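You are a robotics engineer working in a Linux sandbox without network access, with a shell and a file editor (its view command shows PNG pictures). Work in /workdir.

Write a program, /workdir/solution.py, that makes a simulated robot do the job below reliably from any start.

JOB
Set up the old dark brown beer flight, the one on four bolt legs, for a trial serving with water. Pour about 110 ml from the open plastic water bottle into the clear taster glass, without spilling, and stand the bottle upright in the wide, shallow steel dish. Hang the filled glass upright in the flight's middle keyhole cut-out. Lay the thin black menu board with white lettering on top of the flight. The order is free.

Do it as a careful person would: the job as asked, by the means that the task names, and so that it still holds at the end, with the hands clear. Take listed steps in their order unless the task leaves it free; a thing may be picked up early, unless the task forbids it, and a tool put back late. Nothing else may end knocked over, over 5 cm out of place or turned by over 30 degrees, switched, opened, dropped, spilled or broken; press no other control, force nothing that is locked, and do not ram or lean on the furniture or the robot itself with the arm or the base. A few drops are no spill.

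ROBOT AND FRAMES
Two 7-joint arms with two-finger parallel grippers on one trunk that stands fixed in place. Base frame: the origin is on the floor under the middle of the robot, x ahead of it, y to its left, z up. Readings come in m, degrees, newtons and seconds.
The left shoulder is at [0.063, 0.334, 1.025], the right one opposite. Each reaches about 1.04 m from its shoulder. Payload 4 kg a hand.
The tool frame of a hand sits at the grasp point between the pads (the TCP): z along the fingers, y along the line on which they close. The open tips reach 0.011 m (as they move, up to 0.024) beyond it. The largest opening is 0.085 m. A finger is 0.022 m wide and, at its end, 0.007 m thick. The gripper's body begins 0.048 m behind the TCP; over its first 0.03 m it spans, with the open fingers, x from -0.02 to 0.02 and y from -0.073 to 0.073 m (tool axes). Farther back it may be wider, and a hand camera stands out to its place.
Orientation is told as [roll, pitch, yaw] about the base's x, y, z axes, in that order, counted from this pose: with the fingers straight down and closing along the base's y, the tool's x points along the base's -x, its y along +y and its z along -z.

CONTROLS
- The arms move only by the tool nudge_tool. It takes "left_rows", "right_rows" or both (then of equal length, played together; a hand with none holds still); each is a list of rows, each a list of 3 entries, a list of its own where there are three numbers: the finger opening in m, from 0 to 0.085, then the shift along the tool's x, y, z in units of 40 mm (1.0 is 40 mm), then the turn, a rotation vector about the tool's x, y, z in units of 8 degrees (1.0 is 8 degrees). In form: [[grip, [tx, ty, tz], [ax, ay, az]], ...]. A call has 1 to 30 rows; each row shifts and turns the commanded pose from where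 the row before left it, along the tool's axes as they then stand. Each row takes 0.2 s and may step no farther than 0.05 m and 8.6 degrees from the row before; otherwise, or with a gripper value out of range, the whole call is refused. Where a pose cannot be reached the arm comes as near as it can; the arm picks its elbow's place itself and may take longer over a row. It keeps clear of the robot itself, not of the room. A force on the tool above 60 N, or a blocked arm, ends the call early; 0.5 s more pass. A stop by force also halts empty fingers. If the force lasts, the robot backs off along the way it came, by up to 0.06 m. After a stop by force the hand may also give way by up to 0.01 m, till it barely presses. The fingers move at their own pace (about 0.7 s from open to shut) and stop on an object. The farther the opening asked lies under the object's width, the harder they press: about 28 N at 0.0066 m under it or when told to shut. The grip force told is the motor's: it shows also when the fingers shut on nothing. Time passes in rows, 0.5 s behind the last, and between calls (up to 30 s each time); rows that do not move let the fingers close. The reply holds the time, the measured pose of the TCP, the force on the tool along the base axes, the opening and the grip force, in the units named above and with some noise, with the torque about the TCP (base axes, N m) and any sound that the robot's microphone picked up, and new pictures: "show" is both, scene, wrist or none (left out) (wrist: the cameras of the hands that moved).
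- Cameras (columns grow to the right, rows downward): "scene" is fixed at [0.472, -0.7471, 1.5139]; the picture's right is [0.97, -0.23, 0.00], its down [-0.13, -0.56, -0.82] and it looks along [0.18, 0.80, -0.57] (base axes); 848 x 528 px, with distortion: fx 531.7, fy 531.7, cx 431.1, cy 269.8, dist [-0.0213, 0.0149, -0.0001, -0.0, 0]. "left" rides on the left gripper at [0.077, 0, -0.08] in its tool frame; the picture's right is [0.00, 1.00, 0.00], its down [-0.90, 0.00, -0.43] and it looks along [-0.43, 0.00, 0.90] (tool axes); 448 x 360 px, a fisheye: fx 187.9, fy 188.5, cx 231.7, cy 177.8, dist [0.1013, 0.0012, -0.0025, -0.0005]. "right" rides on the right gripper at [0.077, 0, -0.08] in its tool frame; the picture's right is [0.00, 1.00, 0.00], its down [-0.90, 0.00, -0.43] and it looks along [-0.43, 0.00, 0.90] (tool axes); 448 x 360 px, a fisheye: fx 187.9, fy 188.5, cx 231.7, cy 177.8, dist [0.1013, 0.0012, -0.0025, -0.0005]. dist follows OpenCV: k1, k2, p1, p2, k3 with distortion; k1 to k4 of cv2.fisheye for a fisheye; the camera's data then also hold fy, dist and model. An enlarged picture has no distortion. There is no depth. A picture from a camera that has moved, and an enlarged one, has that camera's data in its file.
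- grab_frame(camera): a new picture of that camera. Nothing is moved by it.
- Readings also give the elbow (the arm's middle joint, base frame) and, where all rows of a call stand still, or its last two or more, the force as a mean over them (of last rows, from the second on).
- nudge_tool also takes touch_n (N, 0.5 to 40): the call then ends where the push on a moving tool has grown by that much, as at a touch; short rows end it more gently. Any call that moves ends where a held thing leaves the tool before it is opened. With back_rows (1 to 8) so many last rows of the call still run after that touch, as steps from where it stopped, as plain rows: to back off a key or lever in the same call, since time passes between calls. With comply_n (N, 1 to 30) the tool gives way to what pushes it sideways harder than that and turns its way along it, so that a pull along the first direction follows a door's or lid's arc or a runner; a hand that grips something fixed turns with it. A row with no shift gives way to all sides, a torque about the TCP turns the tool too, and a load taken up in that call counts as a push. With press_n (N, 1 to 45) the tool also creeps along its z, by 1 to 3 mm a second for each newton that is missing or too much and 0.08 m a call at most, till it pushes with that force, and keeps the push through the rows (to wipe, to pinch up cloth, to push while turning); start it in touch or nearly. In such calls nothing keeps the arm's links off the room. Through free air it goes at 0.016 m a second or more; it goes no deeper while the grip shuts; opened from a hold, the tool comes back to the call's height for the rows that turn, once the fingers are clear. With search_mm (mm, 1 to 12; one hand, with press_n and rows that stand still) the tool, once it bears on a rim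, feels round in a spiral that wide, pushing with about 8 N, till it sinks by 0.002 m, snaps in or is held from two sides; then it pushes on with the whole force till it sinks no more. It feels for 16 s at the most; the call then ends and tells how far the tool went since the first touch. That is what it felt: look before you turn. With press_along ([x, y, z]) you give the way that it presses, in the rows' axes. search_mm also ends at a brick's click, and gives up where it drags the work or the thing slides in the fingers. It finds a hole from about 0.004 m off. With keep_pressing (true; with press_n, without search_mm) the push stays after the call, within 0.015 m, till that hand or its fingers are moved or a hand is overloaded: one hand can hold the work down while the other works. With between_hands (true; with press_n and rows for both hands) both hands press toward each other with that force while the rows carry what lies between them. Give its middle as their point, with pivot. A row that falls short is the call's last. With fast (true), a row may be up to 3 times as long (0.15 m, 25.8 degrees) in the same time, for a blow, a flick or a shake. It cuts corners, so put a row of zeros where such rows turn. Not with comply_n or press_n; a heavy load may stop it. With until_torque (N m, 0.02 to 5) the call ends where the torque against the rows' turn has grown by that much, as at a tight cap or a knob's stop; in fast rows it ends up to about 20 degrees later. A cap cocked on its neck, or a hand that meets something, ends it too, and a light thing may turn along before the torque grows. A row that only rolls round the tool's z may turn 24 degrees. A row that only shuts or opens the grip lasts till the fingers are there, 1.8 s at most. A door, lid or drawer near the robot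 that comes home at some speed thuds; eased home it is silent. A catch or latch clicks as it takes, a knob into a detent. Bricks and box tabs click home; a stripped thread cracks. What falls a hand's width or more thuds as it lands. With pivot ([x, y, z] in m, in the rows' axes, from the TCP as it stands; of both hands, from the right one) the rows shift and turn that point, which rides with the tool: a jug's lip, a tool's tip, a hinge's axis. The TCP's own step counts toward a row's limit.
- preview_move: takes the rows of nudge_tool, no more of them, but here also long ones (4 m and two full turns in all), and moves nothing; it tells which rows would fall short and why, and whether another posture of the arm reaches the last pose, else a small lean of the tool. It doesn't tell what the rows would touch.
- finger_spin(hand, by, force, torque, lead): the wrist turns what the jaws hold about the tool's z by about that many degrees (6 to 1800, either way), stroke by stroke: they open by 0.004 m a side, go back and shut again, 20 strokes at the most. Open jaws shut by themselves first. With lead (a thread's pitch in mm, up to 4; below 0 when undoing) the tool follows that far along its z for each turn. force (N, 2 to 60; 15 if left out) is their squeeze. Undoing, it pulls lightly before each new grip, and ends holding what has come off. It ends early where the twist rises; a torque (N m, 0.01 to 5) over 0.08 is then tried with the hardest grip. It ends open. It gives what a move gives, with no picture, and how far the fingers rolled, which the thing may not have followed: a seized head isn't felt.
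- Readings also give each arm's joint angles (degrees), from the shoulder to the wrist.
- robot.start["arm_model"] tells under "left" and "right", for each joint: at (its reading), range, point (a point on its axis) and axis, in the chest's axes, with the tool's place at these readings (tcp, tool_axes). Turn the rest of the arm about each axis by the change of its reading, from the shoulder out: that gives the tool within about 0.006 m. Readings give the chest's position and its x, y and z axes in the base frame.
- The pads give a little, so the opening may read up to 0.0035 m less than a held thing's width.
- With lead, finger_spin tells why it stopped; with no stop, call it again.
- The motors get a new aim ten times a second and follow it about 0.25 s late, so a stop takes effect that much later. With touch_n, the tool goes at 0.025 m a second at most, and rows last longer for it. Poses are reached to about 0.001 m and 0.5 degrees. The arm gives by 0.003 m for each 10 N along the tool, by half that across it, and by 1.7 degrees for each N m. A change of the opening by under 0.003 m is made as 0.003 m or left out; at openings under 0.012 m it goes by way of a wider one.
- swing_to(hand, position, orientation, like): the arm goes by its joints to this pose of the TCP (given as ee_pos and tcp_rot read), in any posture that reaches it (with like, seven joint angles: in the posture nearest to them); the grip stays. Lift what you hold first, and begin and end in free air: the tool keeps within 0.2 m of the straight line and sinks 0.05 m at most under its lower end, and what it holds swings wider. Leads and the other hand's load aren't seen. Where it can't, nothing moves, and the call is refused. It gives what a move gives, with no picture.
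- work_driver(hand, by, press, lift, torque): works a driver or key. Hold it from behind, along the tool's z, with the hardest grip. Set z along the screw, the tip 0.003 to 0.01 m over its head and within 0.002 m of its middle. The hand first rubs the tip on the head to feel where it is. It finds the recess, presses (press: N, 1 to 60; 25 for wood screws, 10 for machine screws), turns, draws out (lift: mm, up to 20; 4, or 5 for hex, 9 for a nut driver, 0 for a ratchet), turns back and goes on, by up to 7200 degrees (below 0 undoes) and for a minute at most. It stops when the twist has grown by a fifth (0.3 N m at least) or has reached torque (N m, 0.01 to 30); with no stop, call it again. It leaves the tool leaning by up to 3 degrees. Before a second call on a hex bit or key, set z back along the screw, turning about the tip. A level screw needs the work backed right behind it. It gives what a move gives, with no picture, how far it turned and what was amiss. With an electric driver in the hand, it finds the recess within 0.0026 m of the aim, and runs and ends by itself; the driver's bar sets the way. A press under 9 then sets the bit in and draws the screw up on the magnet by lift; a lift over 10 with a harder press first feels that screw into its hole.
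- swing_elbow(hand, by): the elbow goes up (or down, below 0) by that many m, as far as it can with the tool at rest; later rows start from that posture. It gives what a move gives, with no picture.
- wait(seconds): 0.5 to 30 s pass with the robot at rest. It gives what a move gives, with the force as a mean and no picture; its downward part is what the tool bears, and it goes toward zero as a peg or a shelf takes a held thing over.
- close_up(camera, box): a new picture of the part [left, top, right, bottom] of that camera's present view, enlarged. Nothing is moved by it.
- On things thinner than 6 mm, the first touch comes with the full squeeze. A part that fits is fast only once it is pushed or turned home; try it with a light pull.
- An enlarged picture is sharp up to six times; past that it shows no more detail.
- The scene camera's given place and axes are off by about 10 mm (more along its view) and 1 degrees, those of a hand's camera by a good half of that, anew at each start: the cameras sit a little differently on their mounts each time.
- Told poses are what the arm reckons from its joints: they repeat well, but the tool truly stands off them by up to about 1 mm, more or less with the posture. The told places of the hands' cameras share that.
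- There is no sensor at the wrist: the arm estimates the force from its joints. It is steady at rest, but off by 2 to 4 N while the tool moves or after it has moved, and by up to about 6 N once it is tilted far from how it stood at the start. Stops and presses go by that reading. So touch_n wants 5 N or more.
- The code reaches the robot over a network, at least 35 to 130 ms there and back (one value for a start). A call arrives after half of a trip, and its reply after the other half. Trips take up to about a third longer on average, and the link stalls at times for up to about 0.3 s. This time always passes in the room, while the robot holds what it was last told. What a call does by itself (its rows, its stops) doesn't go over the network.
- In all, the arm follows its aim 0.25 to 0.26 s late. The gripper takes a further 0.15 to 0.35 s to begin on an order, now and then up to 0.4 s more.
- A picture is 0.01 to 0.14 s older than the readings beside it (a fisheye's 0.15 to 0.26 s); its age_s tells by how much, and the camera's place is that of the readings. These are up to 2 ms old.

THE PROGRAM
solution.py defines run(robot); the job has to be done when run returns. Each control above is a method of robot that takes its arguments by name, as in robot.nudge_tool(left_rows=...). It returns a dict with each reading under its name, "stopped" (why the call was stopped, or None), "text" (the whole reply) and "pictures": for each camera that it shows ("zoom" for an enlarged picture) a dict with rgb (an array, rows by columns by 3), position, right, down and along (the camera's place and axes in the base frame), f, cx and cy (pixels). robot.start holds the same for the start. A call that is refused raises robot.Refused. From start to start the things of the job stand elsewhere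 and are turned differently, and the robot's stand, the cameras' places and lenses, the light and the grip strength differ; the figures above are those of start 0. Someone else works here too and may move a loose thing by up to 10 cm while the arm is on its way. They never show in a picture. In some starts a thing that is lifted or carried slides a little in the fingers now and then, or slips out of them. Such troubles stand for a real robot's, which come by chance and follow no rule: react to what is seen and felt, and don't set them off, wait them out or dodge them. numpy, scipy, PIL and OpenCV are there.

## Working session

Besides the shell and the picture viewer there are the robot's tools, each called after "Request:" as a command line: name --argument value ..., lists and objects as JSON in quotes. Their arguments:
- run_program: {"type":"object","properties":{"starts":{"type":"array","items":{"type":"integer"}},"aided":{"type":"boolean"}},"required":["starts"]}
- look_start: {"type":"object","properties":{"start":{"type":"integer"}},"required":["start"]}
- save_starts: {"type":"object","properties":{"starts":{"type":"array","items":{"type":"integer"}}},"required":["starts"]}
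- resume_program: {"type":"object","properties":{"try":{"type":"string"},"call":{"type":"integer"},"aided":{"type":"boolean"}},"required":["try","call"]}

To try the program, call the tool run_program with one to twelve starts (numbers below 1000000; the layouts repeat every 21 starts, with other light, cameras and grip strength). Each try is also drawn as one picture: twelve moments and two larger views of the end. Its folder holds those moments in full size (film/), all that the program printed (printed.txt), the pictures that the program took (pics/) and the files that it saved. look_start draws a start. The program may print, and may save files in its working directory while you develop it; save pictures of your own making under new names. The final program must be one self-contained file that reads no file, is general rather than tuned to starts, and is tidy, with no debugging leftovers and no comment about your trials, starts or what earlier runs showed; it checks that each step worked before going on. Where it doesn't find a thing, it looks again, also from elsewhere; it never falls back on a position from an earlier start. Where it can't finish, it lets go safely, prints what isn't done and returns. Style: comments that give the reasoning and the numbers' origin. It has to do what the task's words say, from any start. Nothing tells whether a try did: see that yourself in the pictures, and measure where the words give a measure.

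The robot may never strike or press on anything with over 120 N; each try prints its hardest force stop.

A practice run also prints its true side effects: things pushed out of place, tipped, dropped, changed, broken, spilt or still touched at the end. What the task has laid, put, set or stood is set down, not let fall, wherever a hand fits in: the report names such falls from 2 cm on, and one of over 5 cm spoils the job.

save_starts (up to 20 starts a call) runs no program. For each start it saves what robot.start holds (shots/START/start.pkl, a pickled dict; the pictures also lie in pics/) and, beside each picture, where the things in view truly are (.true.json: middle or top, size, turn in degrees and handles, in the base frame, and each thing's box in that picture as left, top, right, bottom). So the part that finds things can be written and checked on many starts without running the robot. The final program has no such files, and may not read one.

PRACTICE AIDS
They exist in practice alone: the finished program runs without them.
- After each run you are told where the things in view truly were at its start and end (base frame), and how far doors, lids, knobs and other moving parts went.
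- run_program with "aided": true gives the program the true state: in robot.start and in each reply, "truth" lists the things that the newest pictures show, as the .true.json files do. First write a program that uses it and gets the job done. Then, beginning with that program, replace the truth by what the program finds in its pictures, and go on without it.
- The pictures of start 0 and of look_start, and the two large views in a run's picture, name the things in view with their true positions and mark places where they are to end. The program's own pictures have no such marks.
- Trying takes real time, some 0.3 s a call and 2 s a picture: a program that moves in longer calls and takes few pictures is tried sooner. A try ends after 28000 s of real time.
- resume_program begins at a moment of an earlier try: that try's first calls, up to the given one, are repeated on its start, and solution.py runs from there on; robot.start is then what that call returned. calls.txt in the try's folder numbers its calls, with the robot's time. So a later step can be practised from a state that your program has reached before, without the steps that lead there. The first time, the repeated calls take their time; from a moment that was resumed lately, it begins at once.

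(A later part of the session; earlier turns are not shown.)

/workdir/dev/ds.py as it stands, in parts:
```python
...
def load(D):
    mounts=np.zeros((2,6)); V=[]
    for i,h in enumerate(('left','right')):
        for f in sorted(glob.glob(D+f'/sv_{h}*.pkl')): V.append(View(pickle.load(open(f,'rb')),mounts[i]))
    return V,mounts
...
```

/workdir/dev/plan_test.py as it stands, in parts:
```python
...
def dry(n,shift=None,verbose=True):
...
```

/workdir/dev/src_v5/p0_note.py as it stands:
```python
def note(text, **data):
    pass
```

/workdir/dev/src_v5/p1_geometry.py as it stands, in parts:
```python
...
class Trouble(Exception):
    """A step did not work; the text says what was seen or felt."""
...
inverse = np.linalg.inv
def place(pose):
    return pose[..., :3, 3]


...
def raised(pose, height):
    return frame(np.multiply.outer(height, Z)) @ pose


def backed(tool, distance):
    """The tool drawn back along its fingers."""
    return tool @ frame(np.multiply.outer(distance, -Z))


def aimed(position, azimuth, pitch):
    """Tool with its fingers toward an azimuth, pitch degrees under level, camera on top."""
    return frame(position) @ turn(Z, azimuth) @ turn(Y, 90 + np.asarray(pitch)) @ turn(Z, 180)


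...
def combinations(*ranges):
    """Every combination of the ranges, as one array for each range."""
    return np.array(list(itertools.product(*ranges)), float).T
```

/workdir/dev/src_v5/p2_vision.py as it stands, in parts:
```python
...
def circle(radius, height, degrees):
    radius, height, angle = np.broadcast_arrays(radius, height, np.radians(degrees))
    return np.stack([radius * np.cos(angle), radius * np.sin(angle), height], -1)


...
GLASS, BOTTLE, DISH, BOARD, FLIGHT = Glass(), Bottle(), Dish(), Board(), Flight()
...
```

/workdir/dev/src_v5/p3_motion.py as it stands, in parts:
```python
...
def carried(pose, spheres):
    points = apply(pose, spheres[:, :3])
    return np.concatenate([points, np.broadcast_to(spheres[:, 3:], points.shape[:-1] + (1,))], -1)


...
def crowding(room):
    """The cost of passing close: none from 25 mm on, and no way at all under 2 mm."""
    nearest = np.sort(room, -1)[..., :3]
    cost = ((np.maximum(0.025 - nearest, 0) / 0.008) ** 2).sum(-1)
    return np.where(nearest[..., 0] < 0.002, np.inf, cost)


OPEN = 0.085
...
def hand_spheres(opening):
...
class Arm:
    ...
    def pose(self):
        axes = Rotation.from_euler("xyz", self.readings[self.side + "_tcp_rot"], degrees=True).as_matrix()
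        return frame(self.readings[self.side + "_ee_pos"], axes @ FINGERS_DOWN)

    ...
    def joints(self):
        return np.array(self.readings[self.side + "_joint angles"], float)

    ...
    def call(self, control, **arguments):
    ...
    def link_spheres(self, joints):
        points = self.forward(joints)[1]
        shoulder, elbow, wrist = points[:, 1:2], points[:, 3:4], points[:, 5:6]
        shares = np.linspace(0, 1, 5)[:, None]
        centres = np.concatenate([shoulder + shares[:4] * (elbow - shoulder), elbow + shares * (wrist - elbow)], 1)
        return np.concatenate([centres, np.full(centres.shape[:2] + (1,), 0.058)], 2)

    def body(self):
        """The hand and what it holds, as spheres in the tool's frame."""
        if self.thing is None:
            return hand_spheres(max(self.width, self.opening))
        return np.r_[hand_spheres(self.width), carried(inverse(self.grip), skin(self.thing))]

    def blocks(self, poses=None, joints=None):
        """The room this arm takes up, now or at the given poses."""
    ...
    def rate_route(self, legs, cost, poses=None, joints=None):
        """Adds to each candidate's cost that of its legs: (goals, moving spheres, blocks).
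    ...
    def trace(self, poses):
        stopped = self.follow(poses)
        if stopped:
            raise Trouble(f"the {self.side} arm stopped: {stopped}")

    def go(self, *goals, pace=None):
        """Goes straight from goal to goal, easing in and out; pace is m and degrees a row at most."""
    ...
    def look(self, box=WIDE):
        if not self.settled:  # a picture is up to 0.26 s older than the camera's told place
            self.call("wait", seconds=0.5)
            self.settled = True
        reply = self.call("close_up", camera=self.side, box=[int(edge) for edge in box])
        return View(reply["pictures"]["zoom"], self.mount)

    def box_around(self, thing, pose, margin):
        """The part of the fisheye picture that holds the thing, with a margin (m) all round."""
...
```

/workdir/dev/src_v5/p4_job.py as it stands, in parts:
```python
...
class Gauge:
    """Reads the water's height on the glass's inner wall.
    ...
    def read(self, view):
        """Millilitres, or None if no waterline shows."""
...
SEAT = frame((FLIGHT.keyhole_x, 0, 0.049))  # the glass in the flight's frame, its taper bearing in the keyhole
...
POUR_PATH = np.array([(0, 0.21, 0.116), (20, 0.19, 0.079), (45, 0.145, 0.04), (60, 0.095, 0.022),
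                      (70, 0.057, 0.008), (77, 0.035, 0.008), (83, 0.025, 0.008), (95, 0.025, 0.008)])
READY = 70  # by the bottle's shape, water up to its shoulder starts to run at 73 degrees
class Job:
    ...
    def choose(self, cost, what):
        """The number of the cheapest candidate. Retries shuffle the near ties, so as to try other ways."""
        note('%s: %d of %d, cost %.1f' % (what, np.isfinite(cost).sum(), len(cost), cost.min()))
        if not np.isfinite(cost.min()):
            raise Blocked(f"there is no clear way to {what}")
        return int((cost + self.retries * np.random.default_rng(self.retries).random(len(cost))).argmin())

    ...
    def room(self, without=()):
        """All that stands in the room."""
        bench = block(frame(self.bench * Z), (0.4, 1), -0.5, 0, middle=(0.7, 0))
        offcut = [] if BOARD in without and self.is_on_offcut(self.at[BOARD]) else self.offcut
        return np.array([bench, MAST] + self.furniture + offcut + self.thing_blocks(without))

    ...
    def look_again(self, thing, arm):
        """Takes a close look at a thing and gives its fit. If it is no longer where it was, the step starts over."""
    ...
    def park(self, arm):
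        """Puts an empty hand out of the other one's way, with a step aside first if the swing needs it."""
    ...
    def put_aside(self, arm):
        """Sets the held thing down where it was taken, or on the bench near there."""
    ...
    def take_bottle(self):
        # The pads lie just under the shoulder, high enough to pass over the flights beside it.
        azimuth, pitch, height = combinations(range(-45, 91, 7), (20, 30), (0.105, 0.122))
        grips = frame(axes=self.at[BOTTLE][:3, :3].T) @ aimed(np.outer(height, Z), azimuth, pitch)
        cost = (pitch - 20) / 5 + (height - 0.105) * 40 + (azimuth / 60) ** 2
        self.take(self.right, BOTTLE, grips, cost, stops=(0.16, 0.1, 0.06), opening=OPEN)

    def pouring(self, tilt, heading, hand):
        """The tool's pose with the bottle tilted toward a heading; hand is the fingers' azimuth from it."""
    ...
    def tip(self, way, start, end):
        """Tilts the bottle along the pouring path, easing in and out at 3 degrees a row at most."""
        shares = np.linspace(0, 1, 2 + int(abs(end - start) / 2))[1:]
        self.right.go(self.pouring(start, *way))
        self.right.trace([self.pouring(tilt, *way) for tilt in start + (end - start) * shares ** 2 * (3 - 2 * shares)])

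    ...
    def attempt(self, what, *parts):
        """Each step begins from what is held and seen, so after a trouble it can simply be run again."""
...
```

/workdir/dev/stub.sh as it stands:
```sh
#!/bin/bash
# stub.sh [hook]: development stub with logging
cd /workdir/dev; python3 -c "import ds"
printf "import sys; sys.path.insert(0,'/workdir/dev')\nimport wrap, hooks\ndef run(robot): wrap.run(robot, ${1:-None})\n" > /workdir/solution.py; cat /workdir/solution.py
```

View /tmp/m.png

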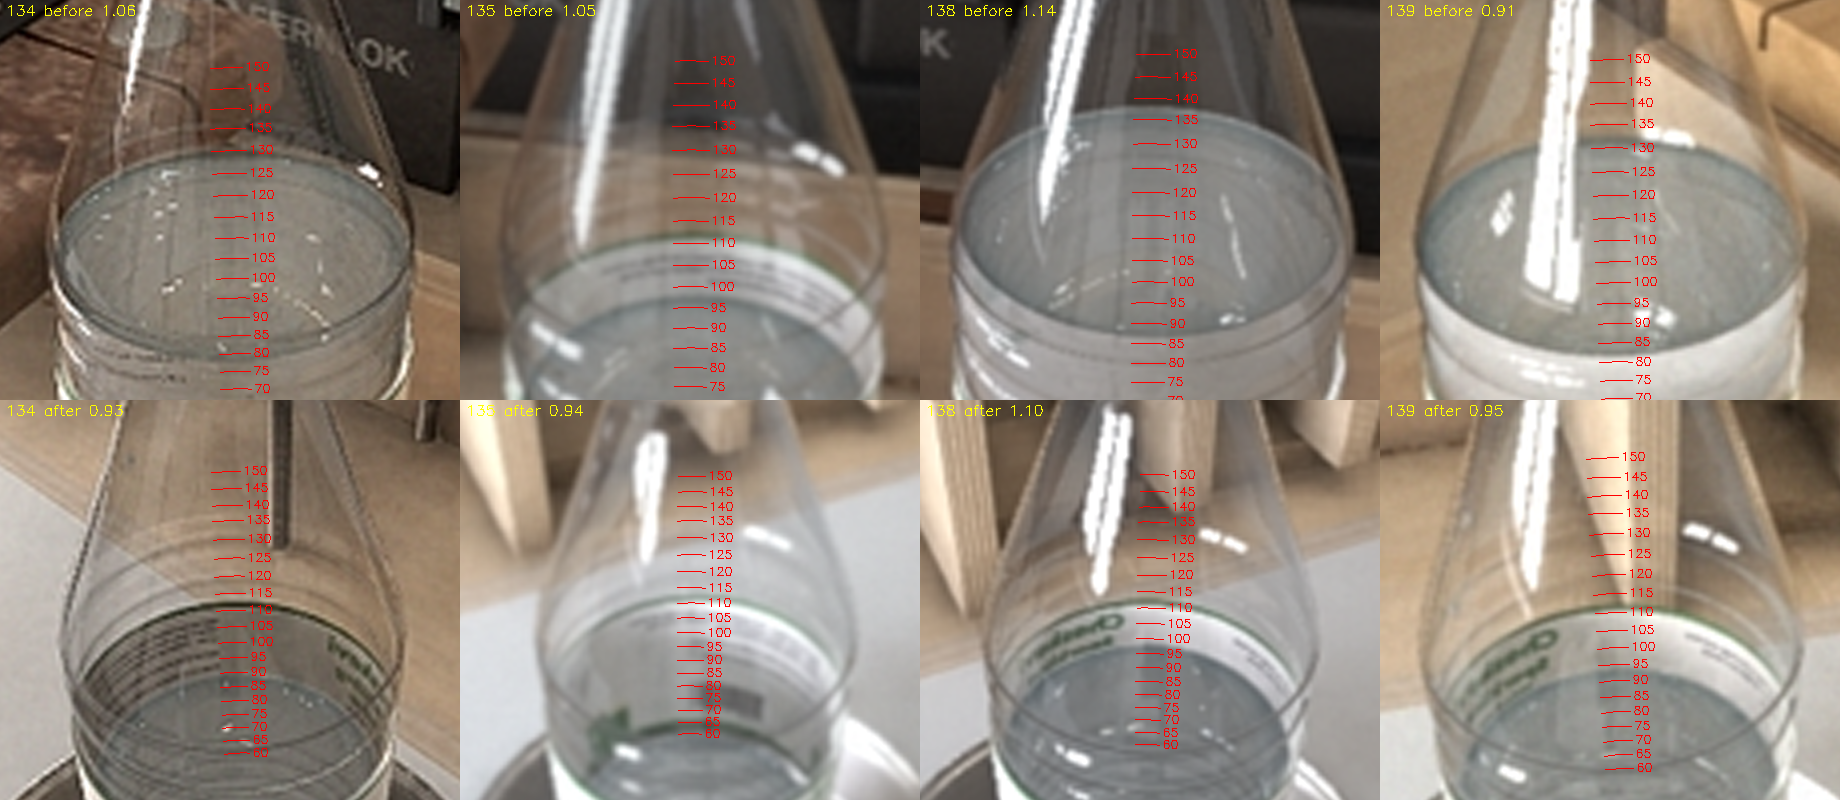

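```bash
cd /workdir; f=$(ls shots/*/pics/*scene*.true.json | head -1); python3 -c "
import json,sys
for t in json.load(open('$f')) if isinstance(json.load(open('$f')),list) else json.load(open('$f'))['things']:
    if any(k in t['name'] for k in('glass','bottle')): print(t)
"; cat dev/wrap.py; sed -n 860,880p solution.py
```

```text
{'name': 'water bottle', 'centre': [0.812, -0.17, 0.966], 'size': [0.064, 0.064, 0.213], 'yaw': -21.0, 'tilt': 0, 'foot_top_z': [0.86, 1.073], 'box': [542, 255, 592, 348]}
{'name': 'taster glass', 'centre': [0.644, 0.044, 0.913], 'size': [0.067, 0.065, 0.105], 'yaw': 162.0, 'tilt': 0, 'foot_top_z': [0.86, 0.965], 'box': [415, 247, 452, 308]}
# development wrapper: logs notes, saves views, compares with the truth
import sys,pickle,traceback,time
import numpy as np, cv2
import main
from main import *
NAMES={'water bottle':'bottle','taster glass':'glass','steel parts dish':'dish','menu board':'menu board','old beer flight':'flight'}
def run(robot,hook=None):
    log=open('log.txt','w'); job=Job(robot); n=[0]; truth={}; calls=[0]
    np.set_printoptions(precision=4,suppress=True,linewidth=170)
    pickle.dump(robot.start,open('start.pkl','wb'))
    def note(text,**d):
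        if d.get('views'):
            n[0]+=1; th=d['thing']
            pickle.dump(dict(text=text,thing=th.name,pose=d['pose'],tool=d.get('tool'),grip=d.get('grip'),truth=job.readings.get('truth'),at={k.name:v for k,v in job.at.items()},bench=job.bench,
               views=[dict(rgb=v.rgb,f=v.f,cx=v.centre[0],cy=v.centre[1],position=place(v.told),right=v.told[:3,0],down=v.told[:3,1],along=v.told[:3,2],mount=v.mount.copy()) for v in d['views']] if len(d['views'])<6 or th is FLIGHT else None),open('n%03d.pkl'%n[0],'wb'))
            text='[%d] '%n[0]+text
            if d['pose'] is not None and not text.split('] ')[1].startswith('t '):
                text+=' pos %s'%place(d['pose']).round(4)
                for t in job.readings.get('truth') or []:
                    if NAMES.get(t['name'])==th.name:
                        text+=' err %s tilt %s'%(((apply(d['pose'],np.array([[0,0,t['size'][2]/2 if th is not FLIGHT else .099]]))[0]-t['centre'])*1000).round(1),t['tilt'])
        log.write('c%d %.1f %s\n'%(calls[0],job.readings['t'],text)); log.flush()
    main.note=note
    oc=Arm.call
    def call(self,control,**a):
        calls[0]+=1; r=oc(self,control,**a)
        if r.get('stopped'): note('STOPPED %s: %s'%(control,r['stopped']))
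        if 'sound' in r.get('text','').lower() or 'heard' in r.get('text','').lower(): note('SOUND '+r['text'][-200:])
        return r
    Arm.call=call
    og=Job.check_grip
    def cg(self,arm,w=None):
        for t in job.readings.get('truth') or []:
            if NAMES.get(t['name'])==arm.thing.name and w is None: note('grip check width %.4f'%arm.width)
        return og(self,arm,w)
    Job.check_grip=cg
    import builtins
    def pr(*a): note(' '.join(map(str,a))); builtins.print(*a)
    main.print=pr
    if hook: hook(job)
    else: job.run()
    note('end cpu %.0f'%time.process_time())
        angle = np.minimum(np.arctan2(radius, z), 1.0)  # farther out an enlargement is too stretched
        scale = self.lens["f"] * angle * (1 + self.lens["dist"][0] * angle ** 2) / radius
        pixels = np.c_[self.lens["cx"] + scale * x, self.lens["cy"] + scale * y]
        size = np.array(np.shape(self.lens["rgb"])[1::-1])
        low = np.clip(pixels.min(0) - 4, 0, size - 60)
        return (*low, *np.clip(pixels.max(0) + 4, low + 60, size))


# --------------------------------------------------------------------------
# The water in the glass
# --------------------------------------------------------------------------

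class Gauge:
    """Reads the water's height on the glass's inner wall.

    Brightness misleads, as the water bends the plank's edges into level lines. But the
    surface is more teal than the water under it and the empty glass above it.
    """

    HEIGHTS = np.arange(0.008, 0.1, 0.0004)
```

```bash
cd /workdir/dev; cat >> hooks.py <<'EOF'
def weigh(job):
    """the left hand holds the glass still while the right one pours: the weight against the gauge"""
    L,R=job.left,job.right
    job.attempt('look',job.survey)
    class Stop(Exception): pass
    op,ol,opark=job.put,job.lower,job.park; keep={}
    def put(arm,sup,spots,cost,**k): return op(arm,sup,spots,abs(np.arange(-80,41,10)+60)/10,**k)
    def lower(arm,spot,sink,leave):
        keep['spot']=spot; arm.go(raised(spot@arm.grip,.035),pace=(.008,3)); raise Stop
    job.put,job.lower=put,lower
    try: job.attempt('hang',job.recover,job.hang_glass)
    except Stop: pass
    job.put,job.lower=op,ol
    grip=L.grip; job.at[GLASS]=L.pose@inverse(grip); L.thing=None
    job.park=lambda a: None if a is L else opark(a)
    job.take_bottle()
    heading,hand=combinations(range(-180,180,15),(-85,-70,-55,55,70,85))
    route=[job.pouring(t,heading,hand) for t in POUR_PATH[:,0]]
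    lifted=raised(R.aim,place(route[0][0])[2]-place(R.aim)[2])
    cost,_=R.rate_route([(w,R.body(),job.blocks(R)) for w in [lifted]+route],2.0*(abs(hand)<60))
    b=job.choose(cost,'pour'); way=heading[b],hand[b]
    R.go(lifted,job.pouring(0,*way)); job.tip(way,0,45); job.tip(way,45,READY)
    def force(n,s=.5,show=False):
        v=[]
        for _ in range(n):
            L.call('wait',seconds=s); v.append(list(job.readings['left_contact_force'])+list(job.readings['left_moment']))
        v=np.array(v)
        if show: main.note('HOOK fz %s mean %s sd %s'%(v[:,2].tolist(),v.mean(0).round(3),v.std(0).round(3)))
        return v[:,2].mean()
    force(20,show=True); f0=force(30,show=True); tilt=READY; last=0
    while tilt<93:
        d=abs(force(2)-f0); main.note('HOOK tilt %.1f d %.2f'%(tilt,d))
        if d>.95: break
        tilt+=1 if d<.15 else .35 if d-last<.1 else 0; last=d
        R.trace([job.pouring(tilt,*way)])
    R.trace([job.pouring(tilt-k,*way) for k in(4,7)]); force(4)
    f1=force(30,show=True); force(20,show=True)
    main.note('HOOK weight %.3f N = %.1f ml'%(abs(f1-f0),abs(f1-f0)/9.81e-3))
    job.tip(way,tilt-7,0); L.thing,L.grip=GLASS,grip
    job.put_aside(R); job.park(R); job.lower(L,keep['spot'],.002,.08); job.park=opark
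    for az in(0,-25):
        spot=job.at[FLIGHT]@SEAT@aimed(circle(-.15,.1,az),az,20)
        L.opening=OPEN; L.go(backed(spot,.02),spot)
        g=job.look_again(GLASS,L); box=L.box_around(GLASS,g,.004); L.call('wait',seconds=3)
        gauge=Gauge(g,L.look(box)); gauge.before=0*gauge.before
        main.note('HOOK gauge %s'%[gauge.read(L.look(box)) for _ in range(3)])
EOF
./stub.sh hooks.weigh
```

```text
import sys; sys.path.insert(0,'/workdir/dev')
import wrap, hooks
def run(robot): wrap.run(robot, hooks.weigh)
```

Request:
run_program --starts '[13,9]' --aided true

```text
start 13: the program crashed; ended at 149 s after 66 calls; force stops 0; side effects: glass is still touched; water bottle is still touched; picture: runs/043_start13/film.png
truly, at the start (base frame, m): water bottle middle [0.769, -0.117, 0.966], turned 104.0 degrees; taster glass middle [0.49, 0.013, 0.913], turned 24.0 degrees; steel parts dish middle [0.534, -0.153, 0.881], turned -100.0 degrees; old beer flight second keyhole top [0.752, 0.15, 0.906], turned -90.0 degrees; menu board middle [0.55, 0.23, 0.881], turned -90.0 degrees; old beer flight middle [0.783, 0.15, 0.959], turned -90.0 degrees; cherry offcut middle [0.55, 0.23, 0.87], turned -90.0 degrees; lid middle [0.5, -0.38, 0.866], turned -90.0 degrees; grimy carriage bolt middle [0.727, 0.284, 0.917], turned -90.0 degrees
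truly, at the end (base frame, m): water bottle middle [0.768, -0.118, 0.996], turned 103.0 degrees; taster glass middle [0.752, 0.148, 0.995], turned -16.0 degrees; steel parts dish middle [0.534, -0.153, 0.881], turned -100.0 degrees; old beer flight second keyhole top [0.752, 0.15, 0.906], turned -90.0 degrees; menu board middle [0.55, 0.23, 0.881], turned -90.0 degrees; old beer flight middle [0.783, 0.15, 0.959], turned -90.0 degrees; small-headed carriage bolt middle [0.725, 0.017, 0.917], turned -90.0 degrees; grimy carriage bolt middle [0.727, 0.284, 0.917], turned -90.0 degrees; grimy carriage bolt middle [0.841, 0.025, 0.917], turned -90.0 degrees; second toolbox latch middle [0.956, -0.022, 0.958], turned to -0.0 degrees (shut 0.0, open 80.0); first toolbox latch middle [0.956, 0.212, 0.958], turned to -0.0 degrees (shut 0.0, open 80.0); oak flight board middle [0.78, -0.35, 0.975], turned -90.0 degrees; sandpaper strip middle [0.913, 0.008, 0.86], its own corners [[0.907, 0.069, 0.86], [0.88, -0.043, 0.86], [0.918, -0.052, 0.861], [0.946, 0.059, 0.86]], 100% lying open; assembly cradle middle [0.78, -0.35, 0.912], turned -90.0 degrees; wood chip middle [0.963, -0.046, 0.861], turned -132.0 degrees; cherry offcut middle [0.55, 0.23, 0.87], turned -90.0 degrees
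truly, parts that move: first toolbox latch turns from 0 (shut) to 80 (open) degrees: -0 at the start, -0 to -0 on the way, -0 at the end; second toolbox latch turns from 0 (shut) to 80 (open) degrees: -0 at the start, -0 to -0 on the way, -0 at the end; toolbox handle turns from 0 (shut) to 90 (open) degrees: -0 at the start, -0 to -0 on the way, -0 at the end; top tool drawer slides from 0 (shut) to 360 (open) mm: 0 at the start, 0 to 0 on the way, 0 at the end; toolbox lid turns from 0 (shut) to 100 (open) degrees: -0 at the start, -0 to -0 on the way, -0 at the end
Traceback (most recent call last):
  File "solution.py", line 3, in run
    def run(robot): wrap.run(robot, hooks.weigh)
                    ~~~~~~~~^^^^^^^^^^^^^^^^^^^^
  File "/workdir/dev/wrap.py", line 40, in run
    if hook: hook(job)
             ~~~~^^^^^
  File "/workdir/dev/hooks.py", line 164, in weigh
    b=job.choose(cost,'pour'); way=heading[b],hand[b]
  File "/workdir/dev/main.py", line 975, in choose
    raise Blocked(f"there is no clear way to {what}")
main.Blocked: there is no clear way to pour

start 9: the program crashed; ended at 138 s after 66 calls; force stops 0; side effects: glass is still touched; water bottle is still touched; picture: runs/043_start9/film.png
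truly, at the start (base frame, m): water bottle middle [0.717, -0.075, 0.966], turned -31.0 degrees; taster glass middle [0.43, 0.139, 0.913], turned -97.0 degrees; steel parts dish middle [0.493, -0.188, 0.881], turned 48.0 degrees; old beer flight second keyhole top [0.752, 0.15, 0.906], turned -90.0 degrees; menu board middle [0.55, 0.23, 0.881], turned -90.0 degrees; old beer flight middle [0.783, 0.15, 0.959], turned -90.0 degrees; work light button middle [0.66, 0.468, 1.153], slid to -0.0 (shut 0.0, open 0.002); cherry offcut middle [0.55, 0.23, 0.87], turned -90.0 degrees; lid middle [0.5, -0.38, 0.866], turned -90.0 degrees; grimy carriage bolt middle [0.727, 0.284, 0.917], turned -90.0 degrees
truly, at the end (base frame, m): water bottle middle [0.718, -0.074, 0.996], turned -31.0 degrees; taster glass middle [0.751, 0.15, 0.996], turned -67.0 degrees; steel parts dish middle [0.493, -0.188, 0.881], turned 48.0 degrees; old beer flight second keyhole top [0.752, 0.15, 0.906], turned -90.0 degrees; menu board middle [0.55, 0.23, 0.881], turned -90.0 degrees; old beer flight middle [0.783, 0.15, 0.959], turned -90.0 degrees; small-headed carriage bolt middle [0.725, 0.017, 0.917], turned -90.0 degrees; grimy carriage bolt middle [0.727, 0.284, 0.917], turned -90.0 degrees; grimy carriage bolt middle [0.841, 0.025, 0.917], turned -90.0 degrees; grimy carriage bolt middle [0.843, 0.283, 0.917], turned -90.0 degrees; first toolbox latch middle [0.956, 0.212, 0.958], turned to -0.0 degrees (shut 0.0, open 80.0); second toolbox latch middle [0.956, -0.022, 0.958], turned to -0.0 degrees (shut 0.0, open 80.0); sandpaper strip middle [0.913, 0.008, 0.86], its own corners [[0.907, 0.069, 0.86], [0.88, -0.043, 0.86], [0.918, -0.052, 0.861], [0.946, 0.059, 0.86]], 100%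 lying open; cherry offcut middle [0.55, 0.23, 0.87], turned -90.0 degrees; thin walnut strip middle [0.943, 0.045, 0.863], turned -91.0 degrees; oak flight board middle [0.78, -0.35, 0.975], turned -90.0 degrees
truly, parts that move: work light button slides from 0 (shut) to 2 (open) mm: -0 at the start, -0 to -0 on the way, -0 at the end; first toolbox latch turns from 0 (shut) to 80 (open) degrees: -0 at the start, -0 to -0 on the way, -0 at the end; second toolbox latch turns from 0 (shut) to 80 (open) degrees: -0 at the start, -0 to -0 on the way, -0 at the end; top tool drawer slides from 0 (shut) to 360 (open) mm: 0 at the start, 0 to 0 on the way, 0 at the end; toolbox handle turns from 0 (shut) to 90 (open) degrees: -0 at the start, -0 to -0 on the way, -0 at the end
Traceback (most recent call last):
  File "solution.py", line 3, in run
    def run(robot): wrap.run(robot, hooks.weigh)
                    ~~~~~~~~^^^^^^^^^^^^^^^^^^^^
  File "/workdir/dev/wrap.py", line 40, in run
    if hook: hook(job)
             ~~~~^^^^^
  File "/workdir/dev/hooks.py", line 164, in weigh
    b=job.choose(cost,'pour'); way=heading[b],hand[b]
  File "/workdir/dev/main.py", line 975, in choose
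    raise Blocked(f"there is no clear way to {what}")
main.Blocked: there is no clear way to pour
```

```bash
cd /workdir/dev; python3 - <<'EOF'
s=open('hooks.py').read()
a="""    cost,_=R.rate_route([(w,R.body(),job.blocks(R)) for w in [lifted]+route],2.0*(abs(hand)<60))
"""
b="""    cost,tracks=R.rate_route([(w,R.body(),job.room()) for w in [lifted]+route],2.0*(abs(hand)<60))
    mine=np.r_[carried(L.pose,hand_spheres(L.width)),L.link_spheres(L.joints[None])[0]]
    for c in np.flatnonzero(np.isfinite(cost)):
        sw=np.concatenate([np.concatenate([carried(w[:,c],R.body()),R.link_spheres(p[:,c])],1).reshape(-1,4) for w,p in tracks])
        d=(np.linalg.norm(sw[:,None,:3]-mine[None,:,:3],axis=2)-sw[:,None,3]-mine[None,:,3])
        main.note('HOOK way %d %d cost %.1f room %.3f (%d)'%(heading[c],hand[c],cost[c],d.min(),d.min(0).argmin()))
        cost[c]+=crowding(np.array([d.min()]))
"""
assert a in s; s=s.replace(a,b)
s=s.replace("abs(np.arange(-80,41,10)+60)/10","abs(np.arange(-80,41,10)+AZ)/3")+"AZ=50\n"
open('hooks.py','w').write(s)
EOF
grep -E "grip az|put spot|pour:" ../runs/043_start*/log.txt; grep -h "pour heading" ../runs/0[23]*/log.txt | awk '{print $5,$7}' | sort | uniq -c | sort -rn | head; sed -n 1,60p plan_test.py
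```

```text
../runs/043_start13/log.txt:c29 82.2 grip az -10 pitch 35 joints [ 71.  -4.  -1. 112.  59.  57. -90.]
../runs/043_start13/log.txt:c39 100.5 put spot 3 level 0.25 swerve 0.00 az -50 lean 0
../runs/043_start13/log.txt:c53 128.3 grip az -38 pitch 20 joints [  53.   44.   -0.   55. -110.  -88.   81.]
../runs/043_start13/log.txt:c66 148.7 pour: 0 of 144, cost inf
../runs/043_start9/log.txt:c29 77.2 grip az -80 pitch 35 joints [-27.   6.   0. 101. -52.  93. 114.]
../runs/043_start9/log.txt:c39 96.0 put spot 3 level 0.14 swerve 0.00 az -50 lean 0
../runs/043_start9/log.txt:c53 120.6 grip az 4 pitch 20 joints [ 46.   6.  -0. 116. -82. -39.  63.]
../runs/043_start9/log.txt:c66 138.4 pour: 0 of 144, cost inf
      6 90 -85
      5 60 -70
      4 90 -70
      3 75 -70
      3 120 -70
      3 120 -55
      2 105 -85
      2 -15 85
      1 90 -55
      1 75 -85
# dry run of the planner on a layout, with a fake robot that follows my own kinematics
from ds import *
import main
class Fake:
    class Refused(Exception): pass
    def __init__(s,n): s.start=pickle.load(open(f'/workdir/shots/{n}/start.pkl','rb'))
def dry(n,shift=None,verbose=True):
    job=Job(Fake(n)); T=truth_of(n)
    for m in range(n+21,40,21):
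        for k,v in truth_of(m).items(): T.setdefault(k,v)
    out=[]; main.note=lambda t,**d: out.append(t)
    job.bench=.86
    for th in THINGS: job.at[th]=T[th.name]
    job.furniture=[block(job.at[FLIGHT],(np.ptp(x)/2,np.ptp(y)/2),*z,middle=(np.mean(x),np.mean(y))) for x,y,z in FURNITURE]
    if shift: shift(job)
    job.offcut=[block(job.at[BOARD],(0.02,0.1),-OFFCUT,0)]
    def setq(a,q):
        p=a.forward(q[None])[0][0]; job.readings[a.side+'_joint angles']=q; job.readings[a.side+'_ee_pos']=place(p)
        job.readings[a.side+'_tcp_rot']=Rotation.from_matrix(p[:3,:3]@FINGERS_DOWN).as_euler('xyz',degrees=True)
    for a in(job.left,job.right):
        def swing(goal,q,a=a):
            setq(a,a.solve(np.array(q,float)[None],goal[None],20)[0][0]); a.aim=goal
        def follow(poses,a=a,**k):
            q=a.joints[None]
            for p in poses: q,m=a.solve(q,p[None],2)
            setq(a,q[0]); a.aim=poses[-1]
            if m[0]>.004: return 'short'
        def set_opening(o,a=a): a.opening=o; job.readings[a.side+'_grip_width']=o if o>.06 else o+.014
        a.swing,a.follow,a.set_opening=swing,follow,set_opening
        p,az,pi=SURVEY[-1]; swing(aimed(np.multiply(p,(1,a.sign,1)),a.sign*az,pi),(10,0,0,80,10,55,-45))
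    job.look_again=lambda *a:None; job.check_grip=lambda *a:None
    def dose(way,g=None): job.tip(way,READY,88); job.water=110
    job.dose=dose
    t=time.time(); res='ok'
    try:
        for st in(job.lay_board,job.hang_glass,job.pour,job.stand_bottle): st()
        for a in(job.left,job.right): job.withdraw(a)
    except Trouble as e: res='FAIL %s'%e
    return res,out,time.time()-t,job
if __name__=='__main__':
    for n in map(int,sys.argv[2:]):
        res,out,t,job=dry(n)
        if sys.argv[1]=='v': print(n,res,'%.0fs'%t); print('\n'.join(out))
        else: print(n,res,'%.0fs'%t,' | '.join(o.split(': ')[1].replace(' of ','/').replace(', cost','') for o in out if ', cost' in o and 'park' not in o))
```

```bash
cd /workdir/dev; cat > w1.py <<'EOF'
from plan_test import *
import hooks
def case(n,az):
    hooks.AZ=az; o=Job.lay_board
    class Done(Exception): pass
    def lay(job):
        job.survey=lambda:None
        def tip(*a): raise Trouble('fine')
        job.tip=tip; hooks.weigh(job)
    Job.lay_board=lay
    try: res,out,t,job=dry(n)
    finally: Job.lay_board=o
    print(n,az,res,[x for x in out if x.startswith(('put spot','pour'))],sorted([x[9:] for x in out if 'HOOK way' in x],key=lambda x:-float(x.split()[5]))[:3],flush=True)
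for n in(9,13,7,12):
    for az in(80,50,20): case(n,az)
EOF
python3 w1.py
```

```text
9 80 FAIL fine ['put spot 3 level 0.25 swerve 0.00 az -50 lean 0', 'pour: 2 of 144, cost 13.5'] ['135 -70 cost 9.8 room 0.010 (4)', '135 -85 cost 10.2 room 0.003 (4)', '120 -55 cost 12.6 room 0.001 (16)']
9 50 FAIL fine ['put spot 3 level 0.25 swerve 0.00 az -50 lean 0', 'pour: 2 of 144, cost 13.5'] ['135 -70 cost 9.8 room 0.010 (4)', '135 -85 cost 10.2 room 0.003 (4)', '120 -55 cost 12.6 room 0.001 (16)']
9 20 FAIL fine ['put spot 4 level 0.25 swerve 0.00 az -40 lean 0', 'pour: 1 of 144, cost 17.9'] ['135 -70 cost 9.8 room 0.002 (4)', '120 -55 cost 12.6 room -0.003 (16)', '120 -70 cost 9.7 room -0.006 (4)']
13 80 FAIL there is no clear way to pour ['put spot 3 level 0.25 swerve 0.00 az -50 lean 0', 'pour: 0 of 144, cost inf'] ['120 -55 cost 11.3 room 0.001 (16)', '120 -70 cost 8.8 room -0.001 (4)', '105 -55 cost 11.9 room -0.006 (16)']
13 50 FAIL there is no clear way to pour ['put spot 3 level 0.25 swerve 0.00 az -50 lean 0', 'pour: 0 of 144, cost inf'] ['120 -55 cost 11.3 room 0.001 (16)', '120 -70 cost 8.8 room -0.001 (4)', '105 -55 cost 11.9 room -0.006 (16)']
13 20 FAIL there is no clear way to pour ['put spot 6 level 0.25 swerve 0.12 az -20 lean 0', 'pour: 0 of 144, cost inf'] ['135 -70 cost 8.0 room -0.008 (4)', '120 -70 cost 10.6 room -0.016 (13)', '120 -55 cost 10.8 room -0.018 (5)']
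7 80 FAIL fine ['put spot 3 level 0.14 swerve 0.00 az -50 lean 0', 'pour: 4 of 144, cost 14.3'] ['120 -70 cost 11.7 room 0.012 (4)', '120 -55 cost 13.5 room 0.009 (16)', '120 -85 cost 9.8 room 0.005 (4)']
7 50 FAIL fine ['put spot 3 level 0.14 swerve 0.00 az -50 lean 0', 'pour: 4 of 144, cost 14.3'] ['120 -70 cost 11.7 room 0.012 (4)', '120 -55 cost 13.5 room 0.009 (16)', '120 -85 cost 9.8 room 0.005 (4)']
7 20 FAIL there is no clear way to pour ['put spot 5 level 0.14 swerve 0.00 az -30 lean 0', 'pour: 0 of 144, cost inf'] ['120 -55 cost 13.5 room 0.001 (16)', '120 -70 cost 11.7 room -0.001 (4)', '105 -70 cost 12.5 room -0.007 (4)']
12 80 FAIL fine ['put spot 3 level 0.25 swerve 0.00 az -50 lean 0', 'pour: 2 of 144, cost 14.6'] ['135 -70 cost 10.9 room 0.010 (4)', '135 -85 cost 10.7 room 0.003 (4)', '120 -55 cost 11.5 room 0.001 (16)']
12 50 FAIL fine ['put spot 3 level 0.25 swerve 0.00 az -50 lean 0', 'pour: 2 of 144, cost 14.6'] ['135 -70 cost 10.9 room 0.010 (4)', '135 -85 cost 10.7 room 0.003 (4)', '120 -55 cost 11.5 room 0.001 (16)']
12 20 FAIL there is no clear way to pour ['put spot 6 level 0.14 swerve 0.00 az -20 lean 0', 'pour: 0 of 144, cost inf'] ['135 -70 cost 10.9 room -0.008 (4)', '120 -70 cost 10.5 room -0.016 (13)', '120 -55 cost 11.5 room -0.018 (5)']
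```

Request:
run_program --starts '[7,9]' --aided true

```text
start 7: the program ran to its end; ended at 424 s after 282 calls; force stops 0; side effects: none; picture: runs/044_start7/film.png
truly, at the start (base frame, m): water bottle middle [0.868, -0.137, 0.966], turned 47.0 degrees; taster glass middle [0.648, -0.118, 0.913], turned 96.0 degrees; steel parts dish middle [0.619, -0.29, 0.881], turned -161.0 degrees; old beer flight second keyhole top [0.802, 0.1, 0.906], turned -90.0 degrees; menu board middle [0.6, 0.18, 0.881], turned -90.0 degrees; old beer flight middle [0.833, 0.1, 0.959], turned -90.0 degrees; cherry offcut middle [0.6, 0.18, 0.87], turned -90.0 degrees
truly, at the end (base frame, m): water bottle middle [0.789, -0.139, 0.966], turned 48.0 degrees; taster glass middle [0.801, 0.1, 0.961], turned 55.0 degrees; steel parts dish middle [0.619, -0.29, 0.881], turned -161.0 degrees; old beer flight second keyhole top [0.802, 0.1, 0.906], turned -90.0 degrees; menu board middle [0.6, 0.18, 0.881], turned -90.0 degrees; old beer flight middle [0.833, 0.1, 0.959], turned -90.0 degrees; cherry offcut middle [0.6, 0.18, 0.87], turned -90.0 degrees; grimy carriage bolt middle [0.777, 0.235, 0.917], turned -90.0 degrees; small-headed carriage bolt middle [0.775, -0.033, 0.917], turned -90.0 degrees; grimy carriage bolt middle [0.893, 0.233, 0.917], turned -90.0 degrees; work light button middle [0.71, 0.418, 1.153], slid to -0.0 (shut 0.0, open 0.002); grimy carriage bolt middle [0.891, -0.025, 0.917], turned -90.0 degrees; top tool drawer middle [0.652, 0.069, 0.713], slid to 0.0 (shut 0.0, open 0.36); first toolbox latch middle [1.006, 0.162, 0.958], turned to -0.0 degrees (shut 0.0, open 80.0); lid middle [0.55, -0.43, 0.866], turned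 -90.0 degrees; sandpaper strip middle [0.963, -0.041, 0.86], its own corners [[0.957, 0.019, 0.86], [0.93, -0.092, 0.86], [0.969, -0.102, 0.861], [0.996, 0.01, 0.86]], 100% lying open
truly, parts that move: work light button slides from 0 (shut) to 2 (open) mm: -0 at the start, -0 to -0 on the way, -0 at the end; first toolbox latch turns from 0 (shut) to 80 (open) degrees: -0 at the start, -0 to -0 on the way, -0 at the end; second toolbox latch turns from 0 (shut) to 80 (open) degrees: -0 at the start, -0 to -0 on the way, -0 at the end; top tool drawer slides from 0 (shut) to 360 (open) mm: 0 at the start, 0 to 0 on the way, 0 at the end; toolbox handle turns from 0 (shut) to 90 (open) degrees: -0 at the start, -0 to -0 on the way, -0 at the end; toolbox lid turns from 0 (shut) to 100 (open) degrees: -0 at the start, -0 to -0 on the way, -0 at the end

start 9: the program ran to its end; ended at 414 s after 285 calls; force stops 0; side effects: none; picture: runs/044_start9/film.png
truly, at the start (base frame, m): water bottle middle [0.717, -0.075, 0.966], turned -31.0 degrees; taster glass middle [0.43, 0.139, 0.913], turned -97.0 degrees; steel parts dish middle [0.493, -0.188, 0.881], turned 48.0 degrees; old beer flight second keyhole top [0.752, 0.15, 0.906], turned -90.0 degrees; menu board middle [0.55, 0.23, 0.881], turned -90.0 degrees; old beer flight middle [0.783, 0.15, 0.959], turned -90.0 degrees; work light button middle [0.66, 0.468, 1.153], slid to -0.0 (shut 0.0, open 0.002); cherry offcut middle [0.55, 0.23, 0.87], turned -90.0 degrees; lid middle [0.5, -0.38, 0.866], turned -90.0 degrees; grimy carriage bolt middle [0.727, 0.284, 0.917], turned -90.0 degrees
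truly, at the end (base frame, m): water bottle middle [0.718, -0.075, 0.966], turned -42.0 degrees; taster glass middle [0.752, 0.149, 0.963], turned -68.0 degrees; steel parts dish middle [0.493, -0.188, 0.881], turned 48.0 degrees; old beer flight second keyhole top [0.752, 0.15, 0.906], turned -90.0 degrees; menu board middle [0.55, 0.23, 0.881], turned -90.0 degrees; old beer flight middle [0.783, 0.15, 0.959], turned -90.0 degrees; cherry offcut middle [0.55, 0.23, 0.87], turned -90.0 degrees; grimy carriage bolt middle [0.727, 0.284, 0.917], turned -90.0 degrees; small-headed carriage bolt middle [0.725, 0.017, 0.917], turned -90.0 degrees; grimy carriage bolt middle [0.843, 0.283, 0.917], turned -90.0 degrees; work light button middle [0.66, 0.468, 1.153], slid to -0.0 (shut 0.0, open 0.002); grimy carriage bolt middle [0.841, 0.025, 0.917], turned -90.0 degrees; top tool drawer middle [0.602, 0.119, 0.713], slid to 0.0 (shut 0.0, open 0.36); first toolbox latch middle [0.956, 0.212, 0.958], turned to -0.0 degrees (shut 0.0, open 80.0); lid middle [0.5, -0.38, 0.866], turned -90.0 degrees; sandpaper strip middle [0.913, 0.008, 0.86], its own corners [[0.907, 0.069, 0.86], [0.88, -0.043, 0.86], [0.918, -0.052, 0.861], [0.946, 0.059, 0.86]], 100% lying open
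truly, parts that move: work light button slides from 0 (shut) to 2 (open) mm: -0 at the start, -0 to -0 on the way, -0 at the end; first toolbox latch turns from 0 (shut) to 80 (open) degrees: -0 at the start, -0 to -0 on the way, -0 at the end; second toolbox latch turns from 0 (shut) to 80 (open) degrees: -0 at the start, -0 to -0 on the way, -0 at the end; toolbox handle turns from 0 (shut) to 90 (open) degrees: -0 at the start, -0 to -0 on the way, -0 at the end; top tool drawer slides from 0 (shut) to 360 (open) mm: 0 at the start, 0 to 0 on the way, 0 at the end; toolbox lid turns from 0 (shut) to 100 (open) degrees: -0 at the start, -0 to -0 on the way, -0 at the end
```

```bash
cd /workdir; cp dev/cand_v5.py solution.py; for r in runs/044_start7 runs/044_start9; do echo == $r; grep -E "HOOK (fz|weight|gauge)|again glass" $r/log.txt | sed -E 's/fz \[([^,]*,){6}[^]]*\]/fz/' | cut -c1-250; grep "HOOK fz" $r/log.txt | head -2 | cut -c1-200; grep "HOOK tilt" $r/log.txt | awk '{printf "%s:%s ",$5,$7}'; echo; done
```

```text
== runs/044_start7
c33 92.1 again glass 1.10 moved 1.1 lift 2.0
c36 94.7 again glass 0.73 moved 1.2 lift 3.0
c91 182.5 HOOK fz mean [ 1.49  -3.34  -3.905  0.27  -0.306  0.104] sd [0.118 0.107 0.086 0.018 0.015 0.019]
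c121 216.9 HOOK fz mean [ 1.467 -3.277 -3.883  0.262 -0.29   0.083] sd [0.132 0.08  0.097 0.012 0.016 0.016]
c230 337.1 HOOK fz mean [ 1.407 -3.17  -4.927  0.222 -0.298  0.094] sd [0.103 0.097 0.129 0.018 0.016 0.016]
c250 360.0 HOOK fz mean [ 1.415 -3.16  -4.94   0.227 -0.297  0.095] sd [0.128 0.102 0.08  0.013 0.014 0.013]
c250 360.0 HOOK weight 1.043 N = 106.4 ml
c269 411.3 again glass 0.68 moved 2.8 lift 2.0
c274 415.2 HOOK gauge [np.float64(102.34477997154336), np.float64(102.34477997154336), np.float64(102.34477997154336)]
c277 419.3 again glass 0.63 moved 0.8 lift 1.0
c282 423.2 HOOK gauge [np.float64(104.13357596525452), np.float64(104.13357596525452), np.float64(104.13357596525452)]
c91 182.5 HOOK fz [-4.0, -3.9, -3.8, -4.0, -3.9, -4.0, -3.9, -3.8, -3.8, -3.9, -4.0, -4.0, -4.0, -4.0, -3.9, -4.0, -3.8, -3.8, -3.8, -3.8] mean [ 1.49  -3.34  -3.905  0.27  -0.306  0.104] sd [0.118 0.
c121 216.9 HOOK fz [-4.1, -3.9, -3.8, -4.0, -3.9, -4.0, -3.8, -3.8, -3.9, -3.9, -4.0, -3.8, -3.8, -3.8, -4.0, -4.0, -3.9, -3.9, -3.9, -3.8, -3.7, -4.0, -3.8, -3.7, -3.9, -4.0, -3.8, -3.9, -3.9, -3.8] 
70.0:0.03 71.0:0.03 72.0:0.03 73.0:0.03 74.0:0.02 75.0:0.02 76.0:0.03 77.0:0.07 78.0:0.07 79.0:0.07 80.0:0.12 81.0:0.07 82.0:0.32 82.0:0.27 82.3:0.47 82.3:0.32 82.7:0.37 83.0:0.42 83.4:0.72 83.4:0.67 83.7:0.57 84.1:0.67 84.4:0.72 84.8:0.82 85.1:1.12 
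== runs/044_start9
c33 87.5 again glass 1.01 moved 1.7 lift 1.0
c36 90.0 again glass 0.96 moved 0.3 lift 2.0
c92 179.5 HOOK fz mean [ 2.095  0.3   -1.265  0.093  0.302 -0.417] sd [0.05  0.032 0.048 0.01  0.01  0.007]
c122 212.3 HOOK fz mean [ 2.163  0.283 -1.123  0.116  0.332 -0.411] sd [0.071 0.045 0.062 0.009 0.011 0.006]
c234 328.5 HOOK fz mean [ 1.933  0.337 -2.087  0.102  0.32  -0.374] sd [0.075 0.048 0.072 0.012 0.007 0.009]
c254 350.4 HOOK fz mean [ 1.86   0.295 -2.02   0.105  0.317 -0.37 ] sd [0.049 0.059 0.051 0.01  0.007 0.009]
c254 350.4 HOOK weight 0.963 N = 98.2 ml
c272 402.3 again glass 0.57 moved 1.0 lift 2.0
c277 406.1 HOOK gauge [np.float64(110.49301347481124), np.float64(110.49301347481124), np.float64(109.57508355812642)]
c280 409.7 again glass 0.61 moved 1.6 lift 2.0
c285 413.5 HOOK gauge [np.float64(111.41410415943704), np.float64(111.41410415943704), np.float64(111.41410415943704)]
c92 179.5 HOOK fz [-1.3, -1.3, -1.3, -1.3, -1.3, -1.3, -1.3, -1.2, -1.3, -1.3, -1.2, -1.3, -1.3, -1.3, -1.2, -1.3, -1.2, -1.2, -1.2, -1.2] mean [ 2.095  0.3   -1.265  0.093  0.302 -0.417] sd [0.05  0.
c122 212.3 HOOK fz [-1.3, -1.2, -1.2, -1.2, -1.2, -1.2, -1.2, -1.1, -1.2, -1.1, -1.1, -1.1, -1.1, -1.1, -1.1, -1.1, -1.1, -1.1, -1.1, -1.1, -1.1, -1.1, -1.1, -1.1, -1.1, -1.0, -1.1, -1.1, -1.1, -1.0] 
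70.0:0.07 71.0:0.07 72.0:0.12 73.0:0.07 74.0:0.02 75.0:0.07 76.0:0.02 77.0:0.02 78.0:0.02 79.0:0.02 80.0:0.03 81.0:0.13 82.0:0.33 82.0:0.38 82.3:0.48 82.3:0.53 82.7:0.48 83.0:0.53 83.4:0.63 83.4:0.68 83.7:0.73 84.1:0.68 84.4:0.78 84.8:0.93 84.8:0.93 85.1:0.98 
```

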